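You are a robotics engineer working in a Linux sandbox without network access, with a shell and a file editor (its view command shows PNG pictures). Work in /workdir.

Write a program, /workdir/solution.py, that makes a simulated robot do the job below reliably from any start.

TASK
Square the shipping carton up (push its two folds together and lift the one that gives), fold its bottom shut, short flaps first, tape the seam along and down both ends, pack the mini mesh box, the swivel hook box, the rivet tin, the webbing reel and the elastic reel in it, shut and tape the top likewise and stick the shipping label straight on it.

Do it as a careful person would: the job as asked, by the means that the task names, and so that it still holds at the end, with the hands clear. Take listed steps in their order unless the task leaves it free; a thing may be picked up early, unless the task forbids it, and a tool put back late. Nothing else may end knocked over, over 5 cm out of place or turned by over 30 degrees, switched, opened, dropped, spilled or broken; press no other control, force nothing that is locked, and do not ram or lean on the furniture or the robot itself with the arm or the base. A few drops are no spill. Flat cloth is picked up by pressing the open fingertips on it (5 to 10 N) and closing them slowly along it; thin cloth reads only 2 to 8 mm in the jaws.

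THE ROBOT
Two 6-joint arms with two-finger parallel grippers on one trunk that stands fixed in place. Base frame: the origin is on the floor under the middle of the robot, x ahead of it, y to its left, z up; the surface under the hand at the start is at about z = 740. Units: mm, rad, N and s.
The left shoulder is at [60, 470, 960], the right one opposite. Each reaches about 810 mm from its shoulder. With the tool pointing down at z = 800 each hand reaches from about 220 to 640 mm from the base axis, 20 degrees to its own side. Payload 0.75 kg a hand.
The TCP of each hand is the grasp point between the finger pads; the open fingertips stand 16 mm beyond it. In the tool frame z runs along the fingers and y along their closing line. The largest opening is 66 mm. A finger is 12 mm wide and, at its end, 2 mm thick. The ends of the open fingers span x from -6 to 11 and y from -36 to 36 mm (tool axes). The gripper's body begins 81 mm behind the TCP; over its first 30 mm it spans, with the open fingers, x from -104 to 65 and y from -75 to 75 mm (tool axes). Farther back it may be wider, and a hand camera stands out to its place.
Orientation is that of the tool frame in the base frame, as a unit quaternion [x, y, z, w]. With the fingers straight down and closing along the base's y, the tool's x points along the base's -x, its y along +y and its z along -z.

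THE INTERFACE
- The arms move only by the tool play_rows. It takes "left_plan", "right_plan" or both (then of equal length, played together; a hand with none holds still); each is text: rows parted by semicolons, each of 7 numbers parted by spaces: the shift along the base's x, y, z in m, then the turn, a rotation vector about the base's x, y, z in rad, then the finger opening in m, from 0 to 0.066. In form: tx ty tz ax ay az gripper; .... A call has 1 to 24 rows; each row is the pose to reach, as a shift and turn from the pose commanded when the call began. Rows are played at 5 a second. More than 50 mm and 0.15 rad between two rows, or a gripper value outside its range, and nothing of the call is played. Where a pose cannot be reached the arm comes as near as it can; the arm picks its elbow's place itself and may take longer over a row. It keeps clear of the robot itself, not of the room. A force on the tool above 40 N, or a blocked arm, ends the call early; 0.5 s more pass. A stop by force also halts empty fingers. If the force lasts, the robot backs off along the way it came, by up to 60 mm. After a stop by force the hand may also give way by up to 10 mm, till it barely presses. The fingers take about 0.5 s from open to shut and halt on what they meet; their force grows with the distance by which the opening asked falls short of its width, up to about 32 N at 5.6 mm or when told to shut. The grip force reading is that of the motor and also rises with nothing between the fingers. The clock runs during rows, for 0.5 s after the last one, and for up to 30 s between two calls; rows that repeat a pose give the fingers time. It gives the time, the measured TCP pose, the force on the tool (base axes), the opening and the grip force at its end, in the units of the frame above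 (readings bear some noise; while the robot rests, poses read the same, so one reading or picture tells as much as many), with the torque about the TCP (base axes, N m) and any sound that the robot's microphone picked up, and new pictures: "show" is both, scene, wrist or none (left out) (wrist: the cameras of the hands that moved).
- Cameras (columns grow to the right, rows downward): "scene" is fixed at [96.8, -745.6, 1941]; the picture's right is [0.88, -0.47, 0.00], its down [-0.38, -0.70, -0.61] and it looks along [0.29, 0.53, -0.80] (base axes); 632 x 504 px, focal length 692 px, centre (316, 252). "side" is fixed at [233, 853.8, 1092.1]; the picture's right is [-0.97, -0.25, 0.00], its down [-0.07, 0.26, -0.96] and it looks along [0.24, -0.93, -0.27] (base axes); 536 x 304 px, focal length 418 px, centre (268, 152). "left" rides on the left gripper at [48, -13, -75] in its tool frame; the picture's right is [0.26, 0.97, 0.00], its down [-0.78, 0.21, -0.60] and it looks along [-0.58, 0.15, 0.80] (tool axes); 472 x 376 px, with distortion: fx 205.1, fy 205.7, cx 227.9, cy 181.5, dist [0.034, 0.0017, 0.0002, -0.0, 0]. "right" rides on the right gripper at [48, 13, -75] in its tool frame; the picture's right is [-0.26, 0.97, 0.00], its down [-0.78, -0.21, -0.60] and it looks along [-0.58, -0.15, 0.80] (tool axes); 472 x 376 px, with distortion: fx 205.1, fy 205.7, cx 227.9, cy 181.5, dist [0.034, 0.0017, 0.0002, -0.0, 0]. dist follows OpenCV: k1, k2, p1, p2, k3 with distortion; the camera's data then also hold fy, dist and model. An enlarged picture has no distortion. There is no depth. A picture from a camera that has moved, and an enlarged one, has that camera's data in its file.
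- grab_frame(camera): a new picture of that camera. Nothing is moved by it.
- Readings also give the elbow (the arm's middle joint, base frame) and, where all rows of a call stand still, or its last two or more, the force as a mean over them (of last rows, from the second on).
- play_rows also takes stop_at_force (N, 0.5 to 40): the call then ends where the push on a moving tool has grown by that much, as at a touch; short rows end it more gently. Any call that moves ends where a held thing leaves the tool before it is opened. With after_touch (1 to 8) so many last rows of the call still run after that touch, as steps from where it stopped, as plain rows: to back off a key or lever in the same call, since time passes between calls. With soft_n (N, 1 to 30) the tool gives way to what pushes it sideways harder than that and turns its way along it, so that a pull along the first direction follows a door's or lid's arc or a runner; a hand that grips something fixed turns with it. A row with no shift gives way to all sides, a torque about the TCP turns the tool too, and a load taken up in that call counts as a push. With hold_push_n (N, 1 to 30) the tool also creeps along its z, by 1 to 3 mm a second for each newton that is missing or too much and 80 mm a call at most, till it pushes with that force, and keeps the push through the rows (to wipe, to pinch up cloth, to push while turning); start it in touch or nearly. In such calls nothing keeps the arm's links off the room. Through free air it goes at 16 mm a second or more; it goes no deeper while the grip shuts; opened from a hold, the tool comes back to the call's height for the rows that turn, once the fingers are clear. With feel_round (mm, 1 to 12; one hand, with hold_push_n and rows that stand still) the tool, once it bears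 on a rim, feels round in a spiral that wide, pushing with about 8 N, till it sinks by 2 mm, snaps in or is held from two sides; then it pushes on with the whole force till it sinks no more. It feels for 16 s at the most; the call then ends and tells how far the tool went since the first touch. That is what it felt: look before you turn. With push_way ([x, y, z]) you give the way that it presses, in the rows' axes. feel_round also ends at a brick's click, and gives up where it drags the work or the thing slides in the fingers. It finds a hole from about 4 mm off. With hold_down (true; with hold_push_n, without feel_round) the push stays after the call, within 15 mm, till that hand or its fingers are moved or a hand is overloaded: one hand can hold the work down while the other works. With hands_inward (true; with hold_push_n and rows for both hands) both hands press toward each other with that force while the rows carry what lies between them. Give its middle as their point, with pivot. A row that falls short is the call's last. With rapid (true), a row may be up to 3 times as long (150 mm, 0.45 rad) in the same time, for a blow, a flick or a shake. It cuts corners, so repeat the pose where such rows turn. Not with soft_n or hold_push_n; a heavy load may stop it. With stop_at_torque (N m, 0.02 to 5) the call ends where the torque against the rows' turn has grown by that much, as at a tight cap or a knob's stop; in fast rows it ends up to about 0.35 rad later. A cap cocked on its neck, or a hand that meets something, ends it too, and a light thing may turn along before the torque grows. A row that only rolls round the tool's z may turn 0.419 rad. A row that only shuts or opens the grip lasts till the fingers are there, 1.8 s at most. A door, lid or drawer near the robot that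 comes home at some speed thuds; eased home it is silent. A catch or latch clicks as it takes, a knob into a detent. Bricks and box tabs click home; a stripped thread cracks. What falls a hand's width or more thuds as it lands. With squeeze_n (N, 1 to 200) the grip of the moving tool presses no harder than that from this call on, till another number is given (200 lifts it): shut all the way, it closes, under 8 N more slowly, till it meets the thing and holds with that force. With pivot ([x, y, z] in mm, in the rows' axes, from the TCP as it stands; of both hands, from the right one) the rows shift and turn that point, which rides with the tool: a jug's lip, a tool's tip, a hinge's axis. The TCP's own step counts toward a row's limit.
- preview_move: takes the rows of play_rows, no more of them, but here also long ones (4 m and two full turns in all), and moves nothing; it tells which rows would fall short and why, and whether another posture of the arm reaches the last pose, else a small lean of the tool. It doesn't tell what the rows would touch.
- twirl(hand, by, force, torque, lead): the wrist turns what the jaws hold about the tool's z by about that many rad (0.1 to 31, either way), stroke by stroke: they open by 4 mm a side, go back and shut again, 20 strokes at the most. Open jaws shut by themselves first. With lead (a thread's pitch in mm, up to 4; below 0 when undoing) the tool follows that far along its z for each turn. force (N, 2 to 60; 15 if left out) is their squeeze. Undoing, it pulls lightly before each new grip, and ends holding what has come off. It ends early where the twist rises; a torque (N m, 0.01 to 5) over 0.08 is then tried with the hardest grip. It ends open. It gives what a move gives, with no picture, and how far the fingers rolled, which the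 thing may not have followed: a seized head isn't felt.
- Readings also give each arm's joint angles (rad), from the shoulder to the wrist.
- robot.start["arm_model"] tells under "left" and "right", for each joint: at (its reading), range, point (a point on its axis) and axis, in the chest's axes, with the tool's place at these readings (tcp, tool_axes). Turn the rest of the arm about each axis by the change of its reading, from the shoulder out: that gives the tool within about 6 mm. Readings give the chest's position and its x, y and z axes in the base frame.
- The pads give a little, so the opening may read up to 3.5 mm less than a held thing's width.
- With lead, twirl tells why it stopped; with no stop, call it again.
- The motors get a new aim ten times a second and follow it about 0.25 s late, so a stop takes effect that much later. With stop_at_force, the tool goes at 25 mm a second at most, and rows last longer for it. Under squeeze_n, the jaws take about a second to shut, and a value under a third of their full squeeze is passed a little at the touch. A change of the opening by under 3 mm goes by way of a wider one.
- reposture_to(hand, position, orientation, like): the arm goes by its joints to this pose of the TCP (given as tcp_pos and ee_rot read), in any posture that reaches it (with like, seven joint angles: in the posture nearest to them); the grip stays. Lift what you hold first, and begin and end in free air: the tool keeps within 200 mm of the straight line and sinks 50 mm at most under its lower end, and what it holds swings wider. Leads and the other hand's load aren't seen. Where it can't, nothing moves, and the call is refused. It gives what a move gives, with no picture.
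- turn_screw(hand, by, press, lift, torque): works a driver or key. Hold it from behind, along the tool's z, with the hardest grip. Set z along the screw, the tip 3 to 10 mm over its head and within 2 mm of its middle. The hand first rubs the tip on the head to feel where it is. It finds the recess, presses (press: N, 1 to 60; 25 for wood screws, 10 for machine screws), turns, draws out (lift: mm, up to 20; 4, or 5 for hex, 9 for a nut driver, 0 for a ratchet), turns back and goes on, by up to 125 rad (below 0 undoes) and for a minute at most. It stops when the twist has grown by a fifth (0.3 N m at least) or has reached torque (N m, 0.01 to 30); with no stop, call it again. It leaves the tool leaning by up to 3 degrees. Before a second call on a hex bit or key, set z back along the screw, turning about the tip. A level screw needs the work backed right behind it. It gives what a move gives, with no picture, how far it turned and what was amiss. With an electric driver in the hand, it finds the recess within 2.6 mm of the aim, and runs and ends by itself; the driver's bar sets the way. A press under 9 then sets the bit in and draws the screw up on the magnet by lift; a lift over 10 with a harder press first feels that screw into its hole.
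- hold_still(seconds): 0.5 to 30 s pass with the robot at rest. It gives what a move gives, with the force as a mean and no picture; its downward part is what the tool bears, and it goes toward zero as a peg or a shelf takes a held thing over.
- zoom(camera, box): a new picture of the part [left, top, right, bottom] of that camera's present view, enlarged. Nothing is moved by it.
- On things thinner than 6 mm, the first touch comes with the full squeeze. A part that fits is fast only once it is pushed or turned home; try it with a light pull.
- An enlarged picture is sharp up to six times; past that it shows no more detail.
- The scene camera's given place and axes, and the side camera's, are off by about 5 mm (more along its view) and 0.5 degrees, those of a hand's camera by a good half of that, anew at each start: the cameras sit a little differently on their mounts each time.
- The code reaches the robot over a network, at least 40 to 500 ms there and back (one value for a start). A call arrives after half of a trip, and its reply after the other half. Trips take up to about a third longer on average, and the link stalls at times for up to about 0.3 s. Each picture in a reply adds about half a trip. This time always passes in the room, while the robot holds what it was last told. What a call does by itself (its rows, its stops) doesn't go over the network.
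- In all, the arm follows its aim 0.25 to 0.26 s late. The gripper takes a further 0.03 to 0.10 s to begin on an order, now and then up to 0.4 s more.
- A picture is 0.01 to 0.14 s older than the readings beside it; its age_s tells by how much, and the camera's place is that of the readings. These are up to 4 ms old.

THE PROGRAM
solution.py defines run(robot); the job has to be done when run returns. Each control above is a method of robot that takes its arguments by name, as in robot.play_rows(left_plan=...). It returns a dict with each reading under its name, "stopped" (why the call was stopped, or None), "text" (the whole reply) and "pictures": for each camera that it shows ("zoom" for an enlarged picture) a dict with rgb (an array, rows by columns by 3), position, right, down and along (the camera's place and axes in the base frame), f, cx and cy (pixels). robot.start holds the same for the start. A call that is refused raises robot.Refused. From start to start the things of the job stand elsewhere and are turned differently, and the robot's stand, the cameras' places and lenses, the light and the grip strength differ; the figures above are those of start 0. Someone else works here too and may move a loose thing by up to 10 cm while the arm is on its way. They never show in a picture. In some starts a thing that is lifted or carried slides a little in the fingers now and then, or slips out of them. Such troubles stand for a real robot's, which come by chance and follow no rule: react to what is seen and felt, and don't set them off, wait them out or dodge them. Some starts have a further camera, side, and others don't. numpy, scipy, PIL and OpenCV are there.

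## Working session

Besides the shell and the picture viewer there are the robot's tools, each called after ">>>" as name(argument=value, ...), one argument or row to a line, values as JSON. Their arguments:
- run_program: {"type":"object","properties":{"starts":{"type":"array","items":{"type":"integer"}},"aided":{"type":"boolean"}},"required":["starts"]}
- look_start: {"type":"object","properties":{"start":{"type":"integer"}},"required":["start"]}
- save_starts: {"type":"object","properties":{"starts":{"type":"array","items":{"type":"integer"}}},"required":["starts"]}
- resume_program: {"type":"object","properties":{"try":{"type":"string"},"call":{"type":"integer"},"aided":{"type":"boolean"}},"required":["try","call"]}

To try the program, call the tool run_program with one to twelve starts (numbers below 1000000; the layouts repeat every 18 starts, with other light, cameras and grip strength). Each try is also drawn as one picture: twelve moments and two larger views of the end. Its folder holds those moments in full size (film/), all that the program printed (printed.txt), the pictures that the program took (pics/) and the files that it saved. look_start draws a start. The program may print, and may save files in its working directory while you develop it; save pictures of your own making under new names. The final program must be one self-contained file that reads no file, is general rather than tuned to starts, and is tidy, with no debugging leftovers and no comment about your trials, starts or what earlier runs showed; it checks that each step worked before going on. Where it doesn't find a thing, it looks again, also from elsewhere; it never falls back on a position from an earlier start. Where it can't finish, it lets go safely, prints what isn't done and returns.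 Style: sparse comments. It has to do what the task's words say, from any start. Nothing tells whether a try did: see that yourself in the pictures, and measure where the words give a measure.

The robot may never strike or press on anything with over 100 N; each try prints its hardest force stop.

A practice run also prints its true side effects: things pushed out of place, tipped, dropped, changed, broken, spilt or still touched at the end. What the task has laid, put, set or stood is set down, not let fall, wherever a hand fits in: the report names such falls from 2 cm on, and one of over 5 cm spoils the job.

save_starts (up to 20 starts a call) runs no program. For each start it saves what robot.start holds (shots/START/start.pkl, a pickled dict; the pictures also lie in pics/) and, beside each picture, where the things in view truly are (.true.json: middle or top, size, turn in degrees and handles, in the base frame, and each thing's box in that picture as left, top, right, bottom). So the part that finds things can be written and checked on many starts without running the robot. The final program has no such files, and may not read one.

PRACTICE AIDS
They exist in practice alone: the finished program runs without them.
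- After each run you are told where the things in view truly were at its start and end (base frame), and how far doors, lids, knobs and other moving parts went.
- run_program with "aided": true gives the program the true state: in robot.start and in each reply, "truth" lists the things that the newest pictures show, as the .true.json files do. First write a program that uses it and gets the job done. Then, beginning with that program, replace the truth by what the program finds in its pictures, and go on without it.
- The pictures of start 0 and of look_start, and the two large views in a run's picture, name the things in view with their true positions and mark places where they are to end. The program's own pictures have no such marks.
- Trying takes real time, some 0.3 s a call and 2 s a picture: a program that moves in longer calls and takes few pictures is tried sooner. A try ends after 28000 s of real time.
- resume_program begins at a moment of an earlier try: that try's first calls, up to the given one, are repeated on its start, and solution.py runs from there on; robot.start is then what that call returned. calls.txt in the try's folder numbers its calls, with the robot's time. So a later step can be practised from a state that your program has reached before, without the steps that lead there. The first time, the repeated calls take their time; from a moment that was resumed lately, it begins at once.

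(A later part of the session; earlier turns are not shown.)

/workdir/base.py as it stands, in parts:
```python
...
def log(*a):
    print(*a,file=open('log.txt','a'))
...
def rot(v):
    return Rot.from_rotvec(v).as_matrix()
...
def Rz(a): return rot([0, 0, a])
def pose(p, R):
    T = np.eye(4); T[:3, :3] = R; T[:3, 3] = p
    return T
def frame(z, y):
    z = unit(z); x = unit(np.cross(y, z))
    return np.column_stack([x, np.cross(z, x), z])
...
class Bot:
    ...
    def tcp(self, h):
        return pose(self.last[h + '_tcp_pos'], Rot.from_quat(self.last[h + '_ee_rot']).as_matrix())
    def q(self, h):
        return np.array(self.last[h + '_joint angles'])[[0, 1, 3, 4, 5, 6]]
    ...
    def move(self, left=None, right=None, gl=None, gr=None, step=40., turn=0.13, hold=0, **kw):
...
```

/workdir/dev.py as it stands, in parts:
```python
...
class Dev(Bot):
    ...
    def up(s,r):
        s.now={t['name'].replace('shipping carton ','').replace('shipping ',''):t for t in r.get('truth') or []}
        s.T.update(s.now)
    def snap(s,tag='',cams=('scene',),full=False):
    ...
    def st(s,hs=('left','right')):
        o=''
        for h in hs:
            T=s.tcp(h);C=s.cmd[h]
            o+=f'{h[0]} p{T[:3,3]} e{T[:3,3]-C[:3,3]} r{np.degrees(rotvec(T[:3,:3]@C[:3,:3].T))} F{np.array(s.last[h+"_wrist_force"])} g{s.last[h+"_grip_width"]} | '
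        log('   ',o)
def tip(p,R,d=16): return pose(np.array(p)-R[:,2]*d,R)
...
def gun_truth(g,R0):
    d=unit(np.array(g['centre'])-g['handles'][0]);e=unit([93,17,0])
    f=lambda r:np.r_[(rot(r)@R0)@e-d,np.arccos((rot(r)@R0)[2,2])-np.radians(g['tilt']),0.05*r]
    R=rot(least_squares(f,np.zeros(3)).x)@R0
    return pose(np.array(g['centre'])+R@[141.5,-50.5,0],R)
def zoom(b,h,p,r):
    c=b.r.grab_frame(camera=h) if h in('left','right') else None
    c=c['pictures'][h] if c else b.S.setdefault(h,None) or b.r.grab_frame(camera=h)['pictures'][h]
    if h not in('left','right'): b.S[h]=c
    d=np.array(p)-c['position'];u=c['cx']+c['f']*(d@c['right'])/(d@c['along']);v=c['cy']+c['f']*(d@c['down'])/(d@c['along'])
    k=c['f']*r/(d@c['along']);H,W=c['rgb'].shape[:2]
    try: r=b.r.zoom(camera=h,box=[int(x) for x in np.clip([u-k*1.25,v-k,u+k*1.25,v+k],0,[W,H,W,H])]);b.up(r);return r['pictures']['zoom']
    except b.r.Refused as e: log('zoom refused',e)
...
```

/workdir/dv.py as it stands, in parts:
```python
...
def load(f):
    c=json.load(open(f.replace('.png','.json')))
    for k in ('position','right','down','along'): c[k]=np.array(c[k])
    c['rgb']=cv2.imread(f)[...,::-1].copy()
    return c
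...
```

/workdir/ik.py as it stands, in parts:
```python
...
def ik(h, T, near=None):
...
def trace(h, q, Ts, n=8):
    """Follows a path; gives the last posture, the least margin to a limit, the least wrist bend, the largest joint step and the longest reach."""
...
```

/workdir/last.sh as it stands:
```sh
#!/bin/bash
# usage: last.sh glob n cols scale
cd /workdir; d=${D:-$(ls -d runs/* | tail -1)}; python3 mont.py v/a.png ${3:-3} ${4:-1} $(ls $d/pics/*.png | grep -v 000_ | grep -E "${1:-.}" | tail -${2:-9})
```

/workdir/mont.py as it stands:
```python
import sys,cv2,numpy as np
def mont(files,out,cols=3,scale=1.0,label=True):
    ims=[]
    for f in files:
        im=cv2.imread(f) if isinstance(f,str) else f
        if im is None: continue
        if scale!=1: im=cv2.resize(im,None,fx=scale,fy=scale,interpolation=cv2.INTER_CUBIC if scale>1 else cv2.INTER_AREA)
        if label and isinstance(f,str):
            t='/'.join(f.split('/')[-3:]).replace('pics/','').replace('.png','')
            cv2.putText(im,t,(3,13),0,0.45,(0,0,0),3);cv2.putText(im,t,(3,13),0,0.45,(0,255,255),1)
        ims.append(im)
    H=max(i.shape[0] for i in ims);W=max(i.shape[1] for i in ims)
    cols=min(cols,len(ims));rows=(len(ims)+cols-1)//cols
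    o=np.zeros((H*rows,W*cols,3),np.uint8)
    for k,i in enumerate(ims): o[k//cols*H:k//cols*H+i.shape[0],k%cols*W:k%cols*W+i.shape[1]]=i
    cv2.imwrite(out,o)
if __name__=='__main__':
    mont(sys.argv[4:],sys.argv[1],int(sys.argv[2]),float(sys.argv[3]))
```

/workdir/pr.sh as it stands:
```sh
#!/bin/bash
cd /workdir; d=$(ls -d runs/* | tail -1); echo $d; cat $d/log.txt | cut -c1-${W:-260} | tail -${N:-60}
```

```bash
cd /workdir; cat >> dev.py <<'E'
from ik import *
def gunH(b,H,tag=''):
    b.snap(tag,['scene']);G=gun_truth(b.T['blue tape gun'],(b.tcp('right')@np.linalg.inv(H))[:3,:3]);Hn=np.linalg.inv(G)@b.tcp('right')
    log('   roller',G[:3,3],'gx',G[:3,0].round(2).tolist(),'gz',G[:3,2].round(2).tolist(),'H',Hn[:3,3],'alpha %.0f'%np.degrees(np.arctan2(Hn[0,2],-Hn[2,2])),'pry %.0f'%np.degrees(Hn[1,2]),[n for n in b.now if 'tape' in n and 'gun' not in n]);b.st(['right'])
    return Hn
def gunpose(p,psi,lean):
    return pose(p,Rz(np.radians(psi))@rot([0,np.radians(lean),0])@np.column_stack([[0,0,-1],[1,0,0],[0,-1,0]]))
def grasp(x,z,al,s=1):
    al=np.radians(al);return pose([x,33.5,z],frame([np.sin(al),0,-np.cos(al)],[0,s,0]))
E
cat > solution.py <<'E'
import sys
sys.path.insert(0,'/workdir')
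from dev import *
def run(robot):
    b=Dev(robot);b.watch=['blue tape gun','carton']
    g=b.T['blue tape gun'];G=pose(g['centre'],Rz(np.radians(g['yaw'])))@pose([141.5,-50.5,0],np.eye(3))
    H=grasp(-228,-3,10)
    P=G@H
    b.move(right=up(P,150),gr=50);b.move(right=up(P,50));b.settle(right=up(P,40));b.move(right=P,step=10);b.settle(right=P)
    b.move(gr=0,hold=4);H=gunH(b,H,'grip')
    piv=G[:3,3]+G[:3,:3]@[8,33.5,-29]
    def arc(a):
        return pose(piv+rot(G[:3,1]*np.radians(a))@(P[:3,3]-piv)+[0,0,12],P[:3,:3])
    b.move(right=[arc(a) for a in range(5,45,5)],step=20);H=gunH(b,H,'40');robot.grab_frame(camera='right')
    b.move(right=[arc(a) for a in range(45,85,5)],step=20);H=gunH(b,H,'80');robot.grab_frame(camera='right')
    b.move(right=up(b.cmd['right'],60),step=20,hold=5);H=gunH(b,H,'up');robot.grab_frame(camera='right')
    b.S['H']=H;b.mark('held')
E
```

```text
(no output)
```

>>> run_program(
  starts=[9],
  aided=true,
)

```text
start 9: the program ran to its end; ended at 27 s after 19 calls; force stops 0; side effects: tape gun is still touched; picture: runs/016_start9/film.png
truly, at the start (base frame, mm): shipping carton middle [473.0, 58.0, 742.0], turned -86.0 degrees; mini mesh box middle [523.0, 319.0, 762.0], turned -92.0 degrees; shipping carton inside top [428.0, 55.0, 828.0], turned -86.0 degrees; swivel hook box middle [440.0, 368.0, 757.0], turned -92.0 degrees; rivet tin middle [436.0, 266.0, 756.0], turned -92.0 degrees; webbing reel middle [354.0, 376.0, 759.0], turned -92.0 degrees; elastic reel middle [349.0, 276.0, 765.0], turned -92.0 degrees; shipping label middle [671.0, -377.0, 815.0], turned -62.0 degrees; shipping carton back bottom flap middle [391.0, -118.0, 752.0], turned to 0.0 degrees (shut 90.0, open 0.0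); shipping carton front bottom flap middle [379.0, 52.0, 742.0], turned to 0.0 degrees (shut 90.0, open 0.0); shipping carton back wall middle [484.0, -111.0, 752.0], turned to 178.0 degrees (shut 90.0, open 0.0); shipping carton left bottom flap middle [380.0, 87.0, 749.0], turned to 0.0 degrees (shut 90.0, open 0.0); picking tray middle [433.0, 323.0, 746.0], turned -92.0 degrees; shipping carton left wall middle [470.0, 93.0, 749.0], turned to 2.0 degrees (shut 90.0, open 0.0); shipping carton back top flap middle [578.0, -105.0, 752.0], turned to 0.0 degrees (shut 90.0, open 0.0); blue tape gun middle [434.0, -308.0, 769.0], turned 16.0 degrees
truly, at the end (base frame, mm): shipping carton middle [473.0, 58.0, 742.0], turned -86.0 degrees; mini mesh box middle [523.0, 319.0, 762.0], turned -92.0 degrees; shipping carton inside top [428.0, 55.0, 828.0], turned -86.0 degrees; swivel hook box middle [440.0, 368.0, 757.0], turned -92.0 degrees; rivet tin middle [436.0, 266.0, 756.0], turned -92.0 degrees; webbing reel middle [354.0, 376.0, 759.0], turned -92.0 degrees; elastic reel middle [349.0, 276.0, 765.0], turned -92.0 degrees; shipping label middle [671.0, -377.0, 815.0], turned -62.0 degrees; blue tape gun middle [601.0, -256.0, 954.0], turned 23.0 degrees; label feeder middle [694.0, -364.0, 777.0], turned -62.0 degrees; picking tray middle [433.0, 323.0, 746.0], turned -92.0 degrees; shipping carton right top flap middle [577.0, -140.0, 745.0], turned to -0.0 degrees (shut 90.0, open 0.0); shipping carton back top flap middle [578.0, -105.0, 752.0], turned to 0.0 degrees (shut 90.0, open 0.0); shipping carton back wall middle [484.0, -111.0, 752.0], turned to 178.0 degrees (shut 90.0, open 0.0); shipping carton back bottom flap middle [391.0, -118.0, 752.0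], turned to 0.0 degrees (shut 90.0, open 0.0); shipping carton left bottom flap middle [380.0, 87.0, 749.0], turned to 0.0 degrees (shut 90.0, open 0.0)
truly, parts that move: shipping carton back bottom flap turns from 90 (shut) to 0 (open) degrees: 0 at the start, 0 to 0 on the way, 0 at the end; shipping carton front bottom flap turns from 90 (shut) to 0 (open) degrees: 0 at the start, 0 to 0 on the way, 0 at the end; shipping carton back wall turns from 90 (shut) to 0 (open) degrees: 178 at the start, 178 to 178 on the way, 178 at the end; shipping carton left bottom flap turns from 90 (shut) to 0 (open) degrees: 0 at the start, 0 to 0 on the way, 0 at the end; shipping carton left wall turns from 90 (shut) to 0 (open) degrees: 2 at the start, 2 to 2 on the way, 2 at the end; shipping carton back top flap turns from 90 (shut) to 0 (open) degrees: 0 at the start, 0 to 0 on the way, 0 at the end; shipping carton right bottom flap turns from 90 (shut) to 0 (open) degrees: -0 at the start, -0 to -0 on the way, -0 at the end; shipping carton right wall turns from 90 (shut) to 0 (open) degrees: 2 at the start, 2 to 2 on the way, 2 at the end
```

```bash
cd /workdir; ./pr.sh; ./last.sh 'right|scene' 6 3 0.7
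```

```text
runs/016_start9
[grip] t=11.6 BBF=0 BTF=0 BW=178 blue tape gun[ 435 -309  769]y16.0t0 carton[473  58 742]y-86.0t0 FBF=0 LBF=0 
   roller [ 585.  -317.3  769. ] gx [0.96, 0.28, 0.0] gz [-0.0, 0.0, 1.0] H [-228.6   36.2   -4. ] alpha 10 pry -0 []
    r p[ 355.5 -347.4  765. ] e[-4.6 -0.5  7.1] r[0.5 0.4 0.8] F[-4.6 -1.8  1.1] g22.7 | 
[40] t=16.3 BBF=0 BTF=0 BW=178 blue tape gun[ 487 -295  863]y15.0t43 carton[473  58 742]y-86.0t0 LBF=0 LW=2 
   roller [ 598.2 -318.3  764.7] gx [0.71, 0.18, -0.68] gz [0.67, 0.11, 0.73] H [-237.9   33.    -4.3] alpha 52 pry -1 []
    r p[ 419.3 -330.3  924.6] e[-5.4 -1.9  1. ] r[0.6 1.1 0.1] F[-5.2 -2.6 -3.4] g21.7 | 
[80] t=21.2 BBF=0 BTF=0 BW=178 blue tape gun[ 600 -257  894]y22.0t70 carton[473  58 742]y-86.0t0 RBF=-0 RW=2 
   roller [ 657.9 -288.6  759. ] gx [0.32, 0.12, -0.94] gz [0.91, 0.21, 0.34] H [-241.6   33.2   -9.3] alpha 79 pry -1 []
    r p[ 563.4 -288.   984. ] e[-4.2 -0.6 -4.9] r[0.5 1.5 0.2] F[-10.3  -2.6  -6.1] g21.7 | 
[up] t=24.6 BBF=0 BTF=0 BW=178 blue tape gun[ 601 -256  954]y23.0t71 carton[473  58 742]y-86.0t0 LBF=0 RTF=-0 
   roller [ 655.9 -288.2  817.9] gx [0.31, 0.12, -0.94] gz [0.92, 0.2, 0.33] H [-241.9   32.5   -9.4] alpha 80 pry -1 []
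    r p[ 565.6 -287.4 1044.9] e[-2. -0. -4.] r[0.6 1.5 0.3] F[-12.   -4.2  -8.3] g21.7 | 
MARK held t 26.9 call 19
```

View /workdir/v/a.png

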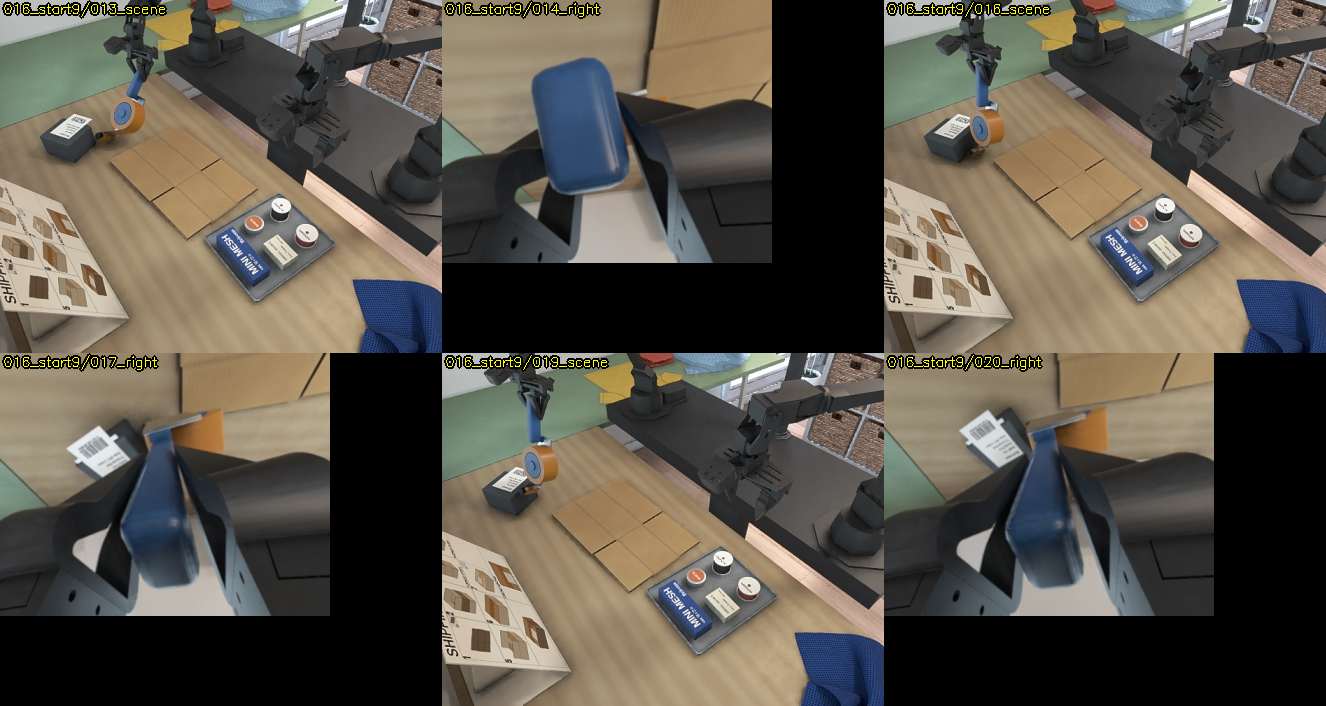

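```bash
cd /workdir; cp runs/016*/mark_held.pkl resume.pkl; cat > solution.py <<'E'
import sys
sys.path.insert(0,'/workdir')
from dev import *
def run(robot):
    b=Dev(robot);b.watch=['blue tape gun','carton']
    H=b.S['H'];psi=135;d=-Rz(np.radians(psi))[:,0];p0=np.array([420,-125,0.])
    W=lambda s,z,lean=0:gunpose(p0+d*s+[0,0,z],psi,lean)
    log(trace('right',b.q('right'),[W(0,820)@H,W(0,765)@H,W(50,765)@H,W(50,765,50)@H,W(120,765)@H]))
    b.move(right=W(0,830)@H,step=20,turn=.06)
    L=lambda z:tip([520,90,z],frame([0.3,-0.5,-1],[1,0.5,0]))
    H=gunH(b,H);b.settle(right=W(0,790)@H,cap=40);H=gunH(b,H)
    off=b.cmd['right'][:3,3]-b.tcp('right')[:3,3];off[2]=0
    dR=b.cmd['right'][:3,:3]@b.tcp('right')[:3,:3].T
    def C(s,z,lean=0):
        T=W(s,z,lean)@H;return pose(T[:3,3]+off,dR@T[:3,:3])
    b.move(right=C(0,752),step=4);gunH(b,H,'down');zoom(b,'scene',p0+[0,0,770],70)
    b.S.update(H=H);b.mark('down')
    b.move(right=C(50,752),step=4);gunH(b,H,'50');zoom(b,'scene',p0+d*30+[0,0,770],70)
    b.move(right=[C(50,752,a) for a in range(5,55,5)],step=10,turn=.04);gunH(b,H,'lean');zoom(b,'scene',p0+d*30+[0,0,770],70)
    b.move(right=[C(50,752,a) for a in range(45,-5,-5)],step=10,turn=.04);gunH(b,H,'back');zoom(b,'scene',p0+d*30+[0,0,770],70)
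    b.move(right=C(110,752),step=4);gunH(b,H,'110');zoom(b,'scene',p0+d*60+[0,0,770],70)
    b.mark('drawn')
    b.move(right=C(120,800),step=4);gunH(b,H,'up');zoom(b,'scene',p0+d*60+[0,0,770],70)
E
```

```text
(no output)
```

>>> resume_program(
  try="runs/016_start9",
  call=19,
  aided=true,
)

```text
start 9: the program ran to its end; ended at 73 s after 29 calls; force stops 0; side effects: tape gun is still touched; picture: runs/017_start9/film.png
truly, at the start (base frame, mm): shipping carton middle [473.0, 58.0, 742.0], turned -86.0 degrees; mini mesh box middle [523.0, 319.0, 762.0], turned -92.0 degrees; shipping carton inside top [428.0, 55.0, 828.0], turned -86.0 degrees; swivel hook box middle [440.0, 368.0, 757.0], turned -92.0 degrees; rivet tin middle [436.0, 266.0, 756.0], turned -92.0 degrees; webbing reel middle [354.0, 376.0, 759.0], turned -92.0 degrees; elastic reel middle [349.0, 276.0, 765.0], turned -92.0 degrees; shipping label middle [671.0, -377.0, 815.0], turned -62.0 degrees; shipping carton back bottom flap middle [391.0, -118.0, 752.0], turned to 0.0 degrees (shut 90.0, open 0.0); shipping carton front bottom flap middle [379.0, 52.0, 742.0], turned to 0.0 degrees (shut 90.0, open 0.0); shipping carton back wall middle [484.0, -111.0, 752.0], turned to 178.0 degrees (shut 90.0, open 0.0); shipping carton left bottom flap middle [380.0, 87.0, 749.0], turned to 0.0 degrees (shut 90.0, open 0.0); picking tray middle [433.0, 323.0, 746.0], turned -92.0 degrees; shipping carton left wall middle [470.0, 93.0, 749.0], turned to 2.0 degrees (shut 90.0, open 0.0); shipping carton back top flap middle [578.0, -105.0, 752.0], turned to 0.0 degrees (shut 90.0, open 0.0); blue tape gun middle [434.0, -308.0, 769.0], turned 16.0 degrees
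truly, at the end (base frame, mm): shipping carton middle [473.0, 58.0, 742.0], turned -86.0 degrees; mini mesh box middle [523.0, 319.0, 762.0], turned -92.0 degrees; shipping carton inside top [428.0, 55.0, 829.0], turned -86.0 degrees; swivel hook box middle [440.0, 368.0, 757.0], turned -92.0 degrees; rivet tin middle [436.0, 266.0, 756.0], turned -92.0 degrees; webbing reel middle [354.0, 376.0, 759.0], turned -92.0 degrees; elastic reel middle [349.0, 276.0, 765.0], turned -92.0 degrees; shipping label middle [671.0, -377.0, 815.0], turned -62.0 degrees; blue tape gun middle [468.0, -178.0, 938.0], turned -49.0 degrees; shipping carton back wall middle [484.0, -111.0, 752.0], turned to 178.0 degrees (shut 90.0, open 0.0); shipping carton back bottom flap middle [391.0, -118.0, 751.0], turned to 0.3 degrees (shut 90.0, open 0.0); shipping carton back top flap middle [578.0, -105.0, 752.0], turned to 0.0 degrees (shut 90.0, open 0.0); picking tray middle [433.0, 323.0, 746.0], turned -92.0 degrees; label feeder middle [694.0, -364.0, 777.0], turned -62.0 degrees; shipping carton front bottom flap middle [379.0, 52.0, 742.0], turned to -0.0 degrees (shut 90.0, open 0.0); shipping carton front top flap middle [566.0, 65.0, 742.0], turned to -0.0 degrees (shut 90.0, open 0.0)
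truly, parts that move: shipping carton back bottom flap turns from 90 (shut) to 0 (open) degrees: 0 at the start, 0 to 0.6 on the way, 0.3 at the end; shipping carton front bottom flap turns from 90 (shut) to 0 (open) degrees: 0 at the start, 0 to 0 on the way, -0 at the end; shipping carton back wall turns from 90 (shut) to 0 (open) degrees: 178 at the start, 178 to 178 on the way, 178 at the end; shipping carton left bottom flap turns from 90 (shut) to 0 (open) degrees: 0 at the start, 0 to 0 on the way, 0 at the end; shipping carton left wall turns from 90 (shut) to 0 (open) degrees: 2 at the start, 2 to 2 on the way, 2 at the end; shipping carton back top flap turns from 90 (shut) to 0 (open) degrees: 0 at the start, 0 to 0 on the way, 0 at the end; shipping carton front top flap turns from 90 (shut) to 0 (open) degrees: -0 at the start, -0 to -0 on the way, -0 at the end
```

```bash
cd /workdir; ./pr.sh; ./last.sh 'zoom' 6 3 0.7
```

```text
runs/017_start9
resumed
(array([ 1.3,  1. ,  0.6, -0.6,  2. ,  0.3]), -9, 0, 9, 607)
[] t=29.6 BBF=0 BTF=0 BW=178 blue tape gun[ 405 -103  968]y65.0t88 carton[473  58 742]y-86.0t0 FBF=0 LBF=0 LW=2 
   roller [ 441.1 -135.7  825.9] gx [0.02, 0.03, -1.0] gz [0.74, 0.67, 0.03] H [-242.    32.6   -9.2] alpha 79 pry -2 []
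    r p[ 408.5 -125.8 1067.9] e[ 18.1 -17.2  -4. ] r[ 1.4 -0.7 -3.5] F[-7.  -6.9 -8. ] g21.7 | 
[] t=33.8 BBF=0 BTF=0 BW=178 blue tape gun[383 -89 931]y92.0t90 carton[473  58 742]y-86.0t0 FBF=0 LBF=0 LW=2 
   roller [ 418.9 -124.9  789.6] gx [0.0, -0.0, -1.0] gz [0.71, 0.71, 0.0] H [-242.2   31.5   -8.3] alpha 79 pry -1 []
    r p[ 390.4 -108.2 1031.7] e[ 20.2 -16.5 -18.5] r[ 0.1  0.5 -3.6] F[13.1 13.2 -0.5] g21.7 | 
[down] t=38.0 BBF=0 BTF=0 BW=178 blue tape gun[384 -89 903]y12.0t88 carton[473  58 746]y-86.0t2 FBF=0 LBF=0 LW=2 
   roller [ 425.1 -124.1  762.8] gx [0.04, 0.01, -1.0] gz [0.72, 0.7, 0.04] H [-241.8   30.8   -7.9] alpha 80 pry -0 []
    r p[ 387.9 -109.4 1003.4] e[ 16.3 -17.2   9.2] r[ 2.5 -1.6 -3.4] F[ 3.2  5.9 16.3] g21.9 | 
MARK down t 40.8 call 11
[50] t=44.2 BBF=0 BTF=0 BW=178 blue tape gun[ 420 -125  900]y-9.0t88 carton[473  58 746]y-86.0t2 FBF=0 LBF=0 LW=2 
   roller [ 461.7 -164.   761. ] gx [0.06, -0.01, -1.0] gz [0.74, 0.67, 0.04] H [-242.1   30.6   -7.6] alpha 80 pry 1 []
    r p[ 421.8 -143.9 1001.1] e[ 14.8 -16.4   6.9] r[ 2.5 -1.6 -3.4] F[-5.  -2.5  6.1] g22.4 | 
[lean] t=52.8 BBF=1 BW=178 blue tape gun[353 -66 833]y-42.0t88 carton[473  58 746]y-86.0t2 FBF=0 FTF=-0 LBF=0 LW=2 
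   roller [ 460.7 -166.2  802.6] gx [0.63, -0.57, -0.52] gz [0.69, 0.73, 0.03] H [-244.9   28.4   -6.4] alpha 84 pry 6 []
    r p[291.  -19.8 905.4] e[  7.2 -15.5  21.9] r[ 3.3 -4.2  1.3] F[-7.3 -6.9 21.6] g24.4 | 
[back] t=61.4 BBF=0 BTF=0 BW=178 blue tape gun[ 426 -136  896]y-38.0t89 carton[473  58 746]y-86.0t2 FBF=-0 LBF=0 LW=2 
   roller [ 474.3 -179.9  760.7] gx [0.09, -0.06, -0.99] gz [0.7, 0.72, 0.02] H [-240.    31.    -8.1] alpha 80 pry 4 []
    r p[ 425.6 -149.2  995.9] e[ 18.6 -21.7   1.7] r[ 1.5 -1.6 -4.3] F[-7.1 -5.8 -0.3] g22.9 | 
[110] t=66.3 BBF=0 BTF=0 BW=178 blue tape gun[ 465 -173  896]y-35.0t89 carton[473  58 746]y-86.0t2 FBF=-0 FTF=-0 
   roller [ 510.6 -218.2  760.2] gx [0.08, -0.06, -1.0] gz [0.73, 0.68, 0.02] H [-239.8   30.7   -7.9] alpha 80 pry 4 []
    r p[ 464.7 -187.   995.6] e[ 15.3 -17.1   1.4] r[ 2.  -0.7 -3.7] F[-8.6 -5.7 -1.7] g22.8 | 
MARK drawn t 68.4 call 26
[up] t=71.9 BBF=0 BTF=0 BW=178 blue tape gun[ 468 -178  938]y-49.0t90 carton[473  58 742]y-86.0t0 FBF=-0 FTF=-0 
   roller [ 509.1 -215.9  798.6] gx [0.03, -0.03, -1.0] gz [0.68, 0.74, -0.0] H [-240.2   33.1   -8.6] alpha 81 pry 2 []
    r p[ 472.2 -193.5 1037.3] e[ 15.7 -16.5  -4.9] r[ 1.7 -0.  -3.6] F[-11.   -7.5  -8.7] g22.0 | 
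```

View /workdir/v/a.png

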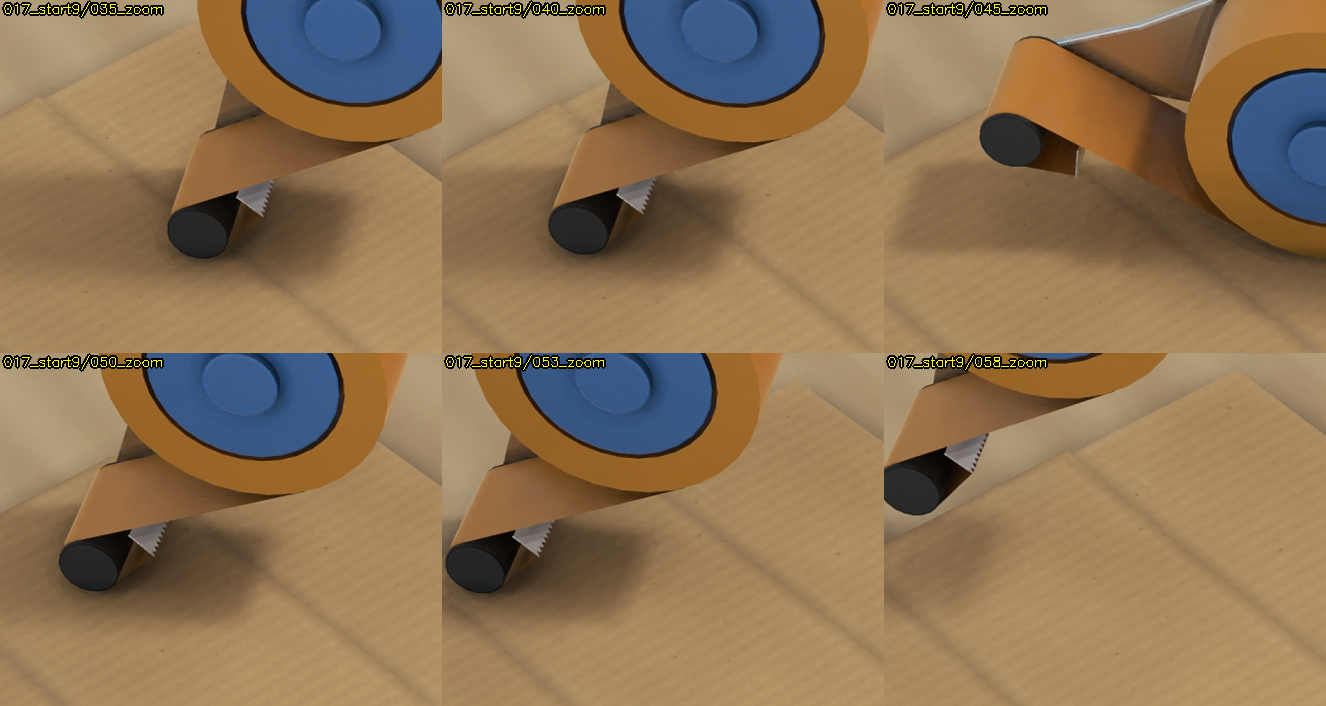

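```bash
cd /workdir
cat > solution.py <<'E'
import sys
sys.path.insert(0,'/workdir')
from dev import *
from scipy.spatial.transform import Rotation as Rot
def run(robot):
    b=Dev(robot);b.watch=['blue tape gun','carton']
    H=b.S['H'];psi=150;d=-Rz(np.radians(psi))[:,0];p0=np.array([375,-150,0.])
    W=lambda s,z,lean=0:gunpose(p0+d*s+[0,0,z],psi,lean)
    T=W(0,820)@H
    b.last=robot.reposture_to(hand='right',position=list(T[:3,3]),orientation=list(Rot.from_matrix(T[:3,:3]).as_quat()));b.cmd['right']=T;b.st(['right'])
    H=gunH(b,H)
    C=lambda s,z,l=0:W(s,z,l)@H
    b.move(right=C(0,738),step=4,hold=10);gunH(b,H,'down');zoom(b,'scene',p0+[0,0,770],70)
    b.move(right=C(60,738),step=2);gunH(b,H,'60');zoom(b,'scene',p0+d*30+[0,0,770],70)
    b.move(right=C(10,738),step=4);gunH(b,H,'10');zoom(b,'scene',p0+d*30+[0,0,770],70)
    b.move(right=[C(10,742,a) for a in range(5,42,4)],step=10,turn=.04,hold=5);gunH(b,H,'lean');zoom(b,'scene',p0+d*30+[0,0,770],70)
    b.move(right=C(70,742,37),step=4);gunH(b,H,'70');zoom(b,'scene',p0+d*50+[0,0,770],70)
    b.move(right=C(70,800,10),step=10,turn=.04);p0=np.array([370,-300,0.])
    b.move(right=C(0,800,0));b.move(right=C(0,732),step=4,hold=5);b.move(right=C(60,732),step=4);gunH(b,H,'table');zoom(b,'scene',p0+d*30+[0,0,770],70)
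E
```

```text
(no output)
```

>>> resume_program(
  try="runs/016_start9",
  call=19,
  aided=true,
)

```text
start 9: the program ran to its end; ended at 80 s after 27 calls; force stops 0; side effects: tape gun is still touched; picture: runs/018_start9/film.png
truly, at the start (base frame, mm): shipping carton middle [473.0, 58.0, 742.0], turned -86.0 degrees; mini mesh box middle [523.0, 319.0, 762.0], turned -92.0 degrees; shipping carton inside top [428.0, 55.0, 828.0], turned -86.0 degrees; swivel hook box middle [440.0, 368.0, 757.0], turned -92.0 degrees; rivet tin middle [436.0, 266.0, 756.0], turned -92.0 degrees; webbing reel middle [354.0, 376.0, 759.0], turned -92.0 degrees; elastic reel middle [349.0, 276.0, 765.0], turned -92.0 degrees; shipping label middle [671.0, -377.0, 815.0], turned -62.0 degrees; shipping carton back bottom flap middle [391.0, -118.0, 752.0], turned to 0.0 degrees (shut 90.0, open 0.0); shipping carton front bottom flap middle [379.0, 52.0, 742.0], turned to 0.0 degrees (shut 90.0, open 0.0); shipping carton back wall middle [484.0, -111.0, 752.0], turned to 178.0 degrees (shut 90.0, open 0.0); shipping carton left bottom flap middle [380.0, 87.0, 749.0], turned to 0.0 degrees (shut 90.0, open 0.0); picking tray middle [433.0, 323.0, 746.0], turned -92.0 degrees; shipping carton left wall middle [470.0, 93.0, 749.0], turned to 2.0 degrees (shut 90.0, open 0.0); shipping carton back top flap middle [578.0, -105.0, 752.0], turned to 0.0 degrees (shut 90.0, open 0.0); blue tape gun middle [434.0, -308.0, 769.0], turned 16.0 degrees
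truly, at the end (base frame, mm): shipping carton middle [485.0, 68.0, 742.0], turned -81.0 degrees; mini mesh box middle [523.0, 319.0, 762.0], turned -92.0 degrees; shipping carton inside top [441.0, 61.0, 828.0], turned -81.0 degrees; swivel hook box middle [440.0, 368.0, 757.0], turned -92.0 degrees; rivet tin middle [436.0, 266.0, 756.0], turned -92.0 degrees; webbing reel middle [354.0, 376.0, 759.0], turned -92.0 degrees; elastic reel middle [349.0, 276.0, 765.0], turned -92.0 degrees; shipping label middle [671.0, -377.0, 815.0], turned -62.0 degrees; blue tape gun middle [392.0, -302.0, 884.0], turned -13.0 degrees; shipping carton back bottom flap middle [419.0, -114.0, 751.0], turned to 0.4 degrees (shut 90.0, open 0.0); picking tray middle [433.0, 323.0, 746.0], turned -92.0 degrees; shipping carton back wall middle [512.0, -99.0, 752.0], turned to 178.0 degrees (shut 90.0, open 0.0); label feeder middle [694.0, -364.0, 777.0], turned -62.0 degrees; shipping carton back top flap middle [605.0, -85.0, 752.0], turned to 0.0 degrees (shut 90.0, open 0.0); shipping carton left wall middle [480.0, 103.0, 749.0], turned to 2.0 degrees (shut 90.0, open 0.0); shipping carton left bottom flap middle [391.0, 89.0, 749.0], turned to 0.0 degrees (shut 90.0, open 0.0)
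truly, parts that move: shipping carton back bottom flap turns from 90 (shut) to 0 (open) degrees: 0 at the start, 0 to 0.6 on the way, 0.4 at the end; shipping carton front bottom flap turns from 90 (shut) to 0 (open) degrees: 0 at the start, 0 to 0 on the way, 0 at the end; shipping carton back wall turns from 90 (shut) to 0 (open) degrees: 178 at the start, 178 to 178 on the way, 178 at the end; shipping carton left bottom flap turns from 90 (shut) to 0 (open) degrees: 0 at the start, 0 to 0 on the way, 0 at the end; shipping carton left wall turns from 90 (shut) to 0 (open) degrees: 2 at the start, 2 to 2 on the way, 2 at the end; shipping carton back top flap turns from 90 (shut) to 0 (open) degrees: 0 at the start, 0 to 0 on the way, 0 at the end; shipping carton right top flap turns from 90 (shut) to 0 (open) degrees: -0 at the start, -0 to 0.1 on the way, 0.1 at the end; shipping carton left top flap turns from 90 (shut) to 0 (open) degrees: 0 at the start, 0 to 0 on the way, 0 at the end
```

```bash
cd /workdir; ./pr.sh; ./last.sh 'zoom' 6 3 0.6
```

```text
runs/018_start9
resumed
    r p[ 343.5 -136.9 1042.1] e[  1.3   5.  -19.8] r[-1.9  1.4  0.2] F[ 7.7  9.6 -2. ] g21.7 | 
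[] t=28.0 BBF=0 BTF=0 BW=178 blue tape gun[ 328 -122  941]y-148.0t91 carton[473  58 742]y-86.0t0 FBF=0 LBF=0 RTF=-0 
   roller [ 368.2 -148.2  798.6] gx [-0.02, -0.01, -1.0] gz [0.5, 0.86, -0.02] H [-242.9   31.4   -6.9] alpha 78 pry -2 []
    r p[ 343.5 -136.9 1042.1] e[  1.3   5.  -19.8] r[-1.9  1.4  0.2] F[ 7.7  9.6 -2. ] g21.7 | 
[down] t=36.4 BBF=0 BTF=0 BW=178 blue tape gun[ 346 -126  894]y-13.0t87 carton[473  58 746]y-86.0t2 FBF=0 LBF=0 RTF=-0 
   roller [ 409.9 -154.8  761.1] gx [0.15, -0.03, -0.99] gz [0.5, 0.87, 0.05] H [-241.3   29.4   -6.8] alpha 77 pry 5 []
    r p[ 346.1 -139.9  995.3] e[ 1.7  0.3 14.4] r[ 0.8 -2.  -1.1] F[-0.8  2.6 27.5] g23.3 | 
[60] t=45.6 BBF=0 BTF=0 BW=178 blue tape gun[ 396 -153  894]y-11.0t87 carton[473  58 746]y-86.0t2 FBF=0 LBF=0 RTF=-0 
   roller [ 460.  -183.9  761.6] gx [0.15, -0.03, -0.99] gz [0.52, 0.85, 0.05] H [-240.7   28.9   -7.6] alpha 77 pry 5 []
    r p[ 395.  -167.6  994.7] e[-1.3  2.6 13.8] r[ 0.8 -2.1 -0.6] F[-6.8 -4.5 18.2] g23.2 | 
[10] t=50.0 BBF=0 BTF=0 BW=178 blue tape gun[ 373 -144  889]y-21.0t88 carton[473  58 746]y-86.0t2 FBF=0 LBF=0 RTF=-0 
   roller [ 443.6 -182.2  762. ] gx [0.2, -0.08, -0.98] gz [0.52, 0.85, 0.04] H [-240.2   29.4   -7.8] alpha 77 pry 8 []
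    r p[ 366.2 -153.2  989.6] e[13.2 -8.   8.7] r[-0.5 -2.9 -2.4] F[ 5.   2.2 17.8] g26.0 | 
[lean] t=57.9 BBF=0 BTF=0 BW=178 blue tape gun[274 -99 825]y-30.0t90 carton[473  58 742]y-86.0t0 FBF=0 LBF=0 LW=2 
   roller [ 394.3 -169.8  769.3] gx [0.65, -0.38, -0.66] gz [0.51, 0.86, 0.0] H [-243.1   28.1   -3.2] alpha 79 pry 4 []
    r p[219.5 -70.6 909. ] e[-2.2 -1.2  4.3] r[-0.  -1.4 -0.4] F[-2.6 -7.  14. ] g23.2 | 
[70] t=63.5 BBF=1 BTF=0 BW=178 blue tape gun[ 316 -121  829]y-29.0t90 carton[485  68 746]y-81.0t2 FBF=0 LBF=0 LW=2 
   roller [ 433.3 -187.3  762.6] gx [0.61, -0.34, -0.72] gz [0.49, 0.87, -0.0] H [-241.9   27.9   -3.7] alpha 79 pry 4 []
    r p[267.5 -97.8 916.8] e[-16.4   7.5  -0.2] r[-0.2 -0.9  0.9] F[-6.7  5.7 11.5] g23.2 | 
[table] t=79.1 BBF=0 BTF=0 BW=178 blue tape gun[ 392 -302  884]y-13.0t87 carton[485  68 742]y-81.0t0 LW=2 RTF=0 
   roller [ 456.3 -332.4  751.7] gx [0.15, -0.03, -0.99] gz [0.51, 0.86, 0.05] H [-240.3   28.5   -7.7] alpha 77 pry 4 []
    r p[ 391.4 -316.9  984.4] e[0.1 3.3 9.5] r[ 0.3 -2.  -0.2] F[-6.8 -0.6 17.2] g22.8 | 
```

View /workdir/v/a.png

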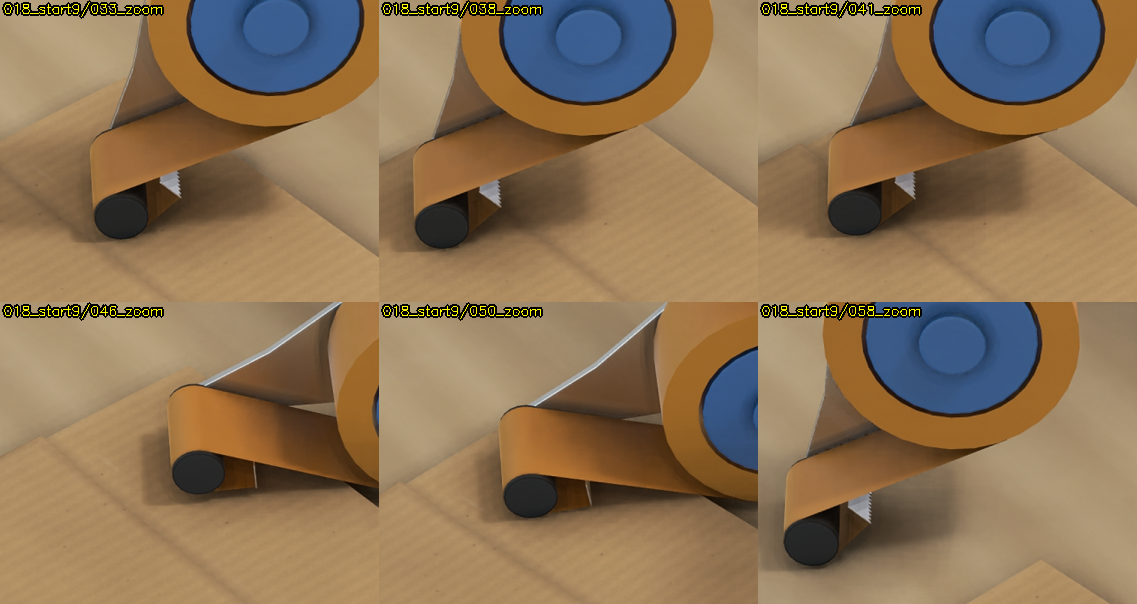

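```bash
cd /workdir
cat > lay.py <<'E'
import json,glob,numpy as np
def things(s):
    T={}
    for f in glob.glob(f'/workdir/shots/{s}/pics/*.true.json'):
        for t in json.load(open(f))['things']: T[t['name'].replace('shipping carton ','').replace('shipping ','')]=t
    return T
E
python3 -c "
from lay import *
from base import *
for s in range(18):
    T=things(s);c=T.get('carton')
    if not c: print(s,'none',list(T));continue
    C=pose(c['centre'],Rz(np.radians(c['yaw'])));Ci=np.linalg.inv(C)
    def pts(t):
        P=pose(t['centre'],Rz(np.radians(t['yaw'])));a,b=np.array(t['size'][:2])/2
        g=np.linspace(-1,1,21);return np.array([Ci@P@[a*i,b*j,0,1] for i in g for j in g])
    o=f\"{s} c{c['centre'][:2]} {c['yaw']} L{(C@[-120,0,0,1])[:2].astype(int)} R{(C@[290,0,0,1])[:2].astype(int)}\"
    if 'picking tray' in T:
        p=pts(T['picking tray']);m=abs(p[:,1])<136;o+=f' tray gap {-120-p[m,0].max():.0f}'
        it=[-120-p[abs(p[:,1])<136,0].max() for p in (pts(T[n]) for n in ('mini mesh box','swivel hook box','rivet tin','webbing reel','elastic reel') if n in T) if (abs(p[:,1])<136).any()]
        o+=f' item {min(it):.0f}' if it else ''
    g=[t for n,t in T.items() if 'gun' in n]
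    if g:
        p=pts(g[0]);m=abs(p[:,1])<136;o+=f\" {g[0]['name']}{g[0]['centre'][:2]} {g[0]['yaw']} gap {p[m,0].min()-290:.0f}\"
    if 'label' in T: o+=f\" lab{T['label']['centre'][:2]} {T['label']['yaw']}\"
    print(o.replace('.0',''))
"
```

```text
0 c[445, -60] -84 L[432  59] R[ 475 -348] tray gap 65 item 103 lab[636, -415] -95
1 c[426, 79] -89 L[423 198] R[ 431 -210] tray gap 10 item 79 lab[690, -325] -92
2 c[436, 31] -89 L[433 150] R[ 441 -258] lab[646, -401] -83
3 c[484, -4] -120 L[544  99] R[ 339 -255] lab[697, -387] -78
4 c[401, -1] -95 L[411 118] R[ 375 -289] lab[657, -380] -90
5 c[315, -4] -85 L[304 115] R[ 340 -292] tray gap -1 lab[706, -410] -89
6 c[405, 79] -94 L[413 198] R[ 384 -210] tray gap 30 item 66 lab[689, -343] -91
7 c[479, 42] -102 L[503 159] R[ 418 -241] tray gap 83 item 112 lab[716, -348] -89
8 c[452, 128] -118 L[508 233] R[ 315 -128] lab[644, -300] -93
9 c[473, 58] -86 L[464 177] R[ 493 -231] tray gap 24 item 60 blue tape gun[434, -308] 16 gap -21 lab[671, -377] -62
10 c[385, 102] -102 L[409 219] R[ 324 -181] lab[607, -333] -76
11 c[464, 30] -93 L[470 149] R[ 448 -259] lab[672, -344] -126
12 c[395, 143] -76 L[365 259] R[ 465 -138] blue tape gun[410, -294] 0 gap 62 lab[640, -303] -93
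13 c[465, 38] -100 L[485 156] R[ 414 -247] tray gap 52 item 91 lab[672, -316] -122
14 c[484, 63] -95 L[494 182] R[ 458 -225] tray gap 57 item 86 lab[672, -373] -72
15 c[453, 130] -98 L[469 248] R[ 412 -157] lab[696, -312] -97
16 c[477, -42] -83 L[462  77] R[ 512 -329] tray gap 9 item 36 lab[709, -440] -115
17 c[396, 5] -87 L[389 124] R[ 411 -284] tray gap 34 item 65 lab[649, -408] -82
```

```bash
cd /workdir; python3 mont.py v/a.png 5 0.5 $(for s in $(seq 0 17); do echo shots/$s/pics/000_scene.png; done)
```

```text
(no output)
```

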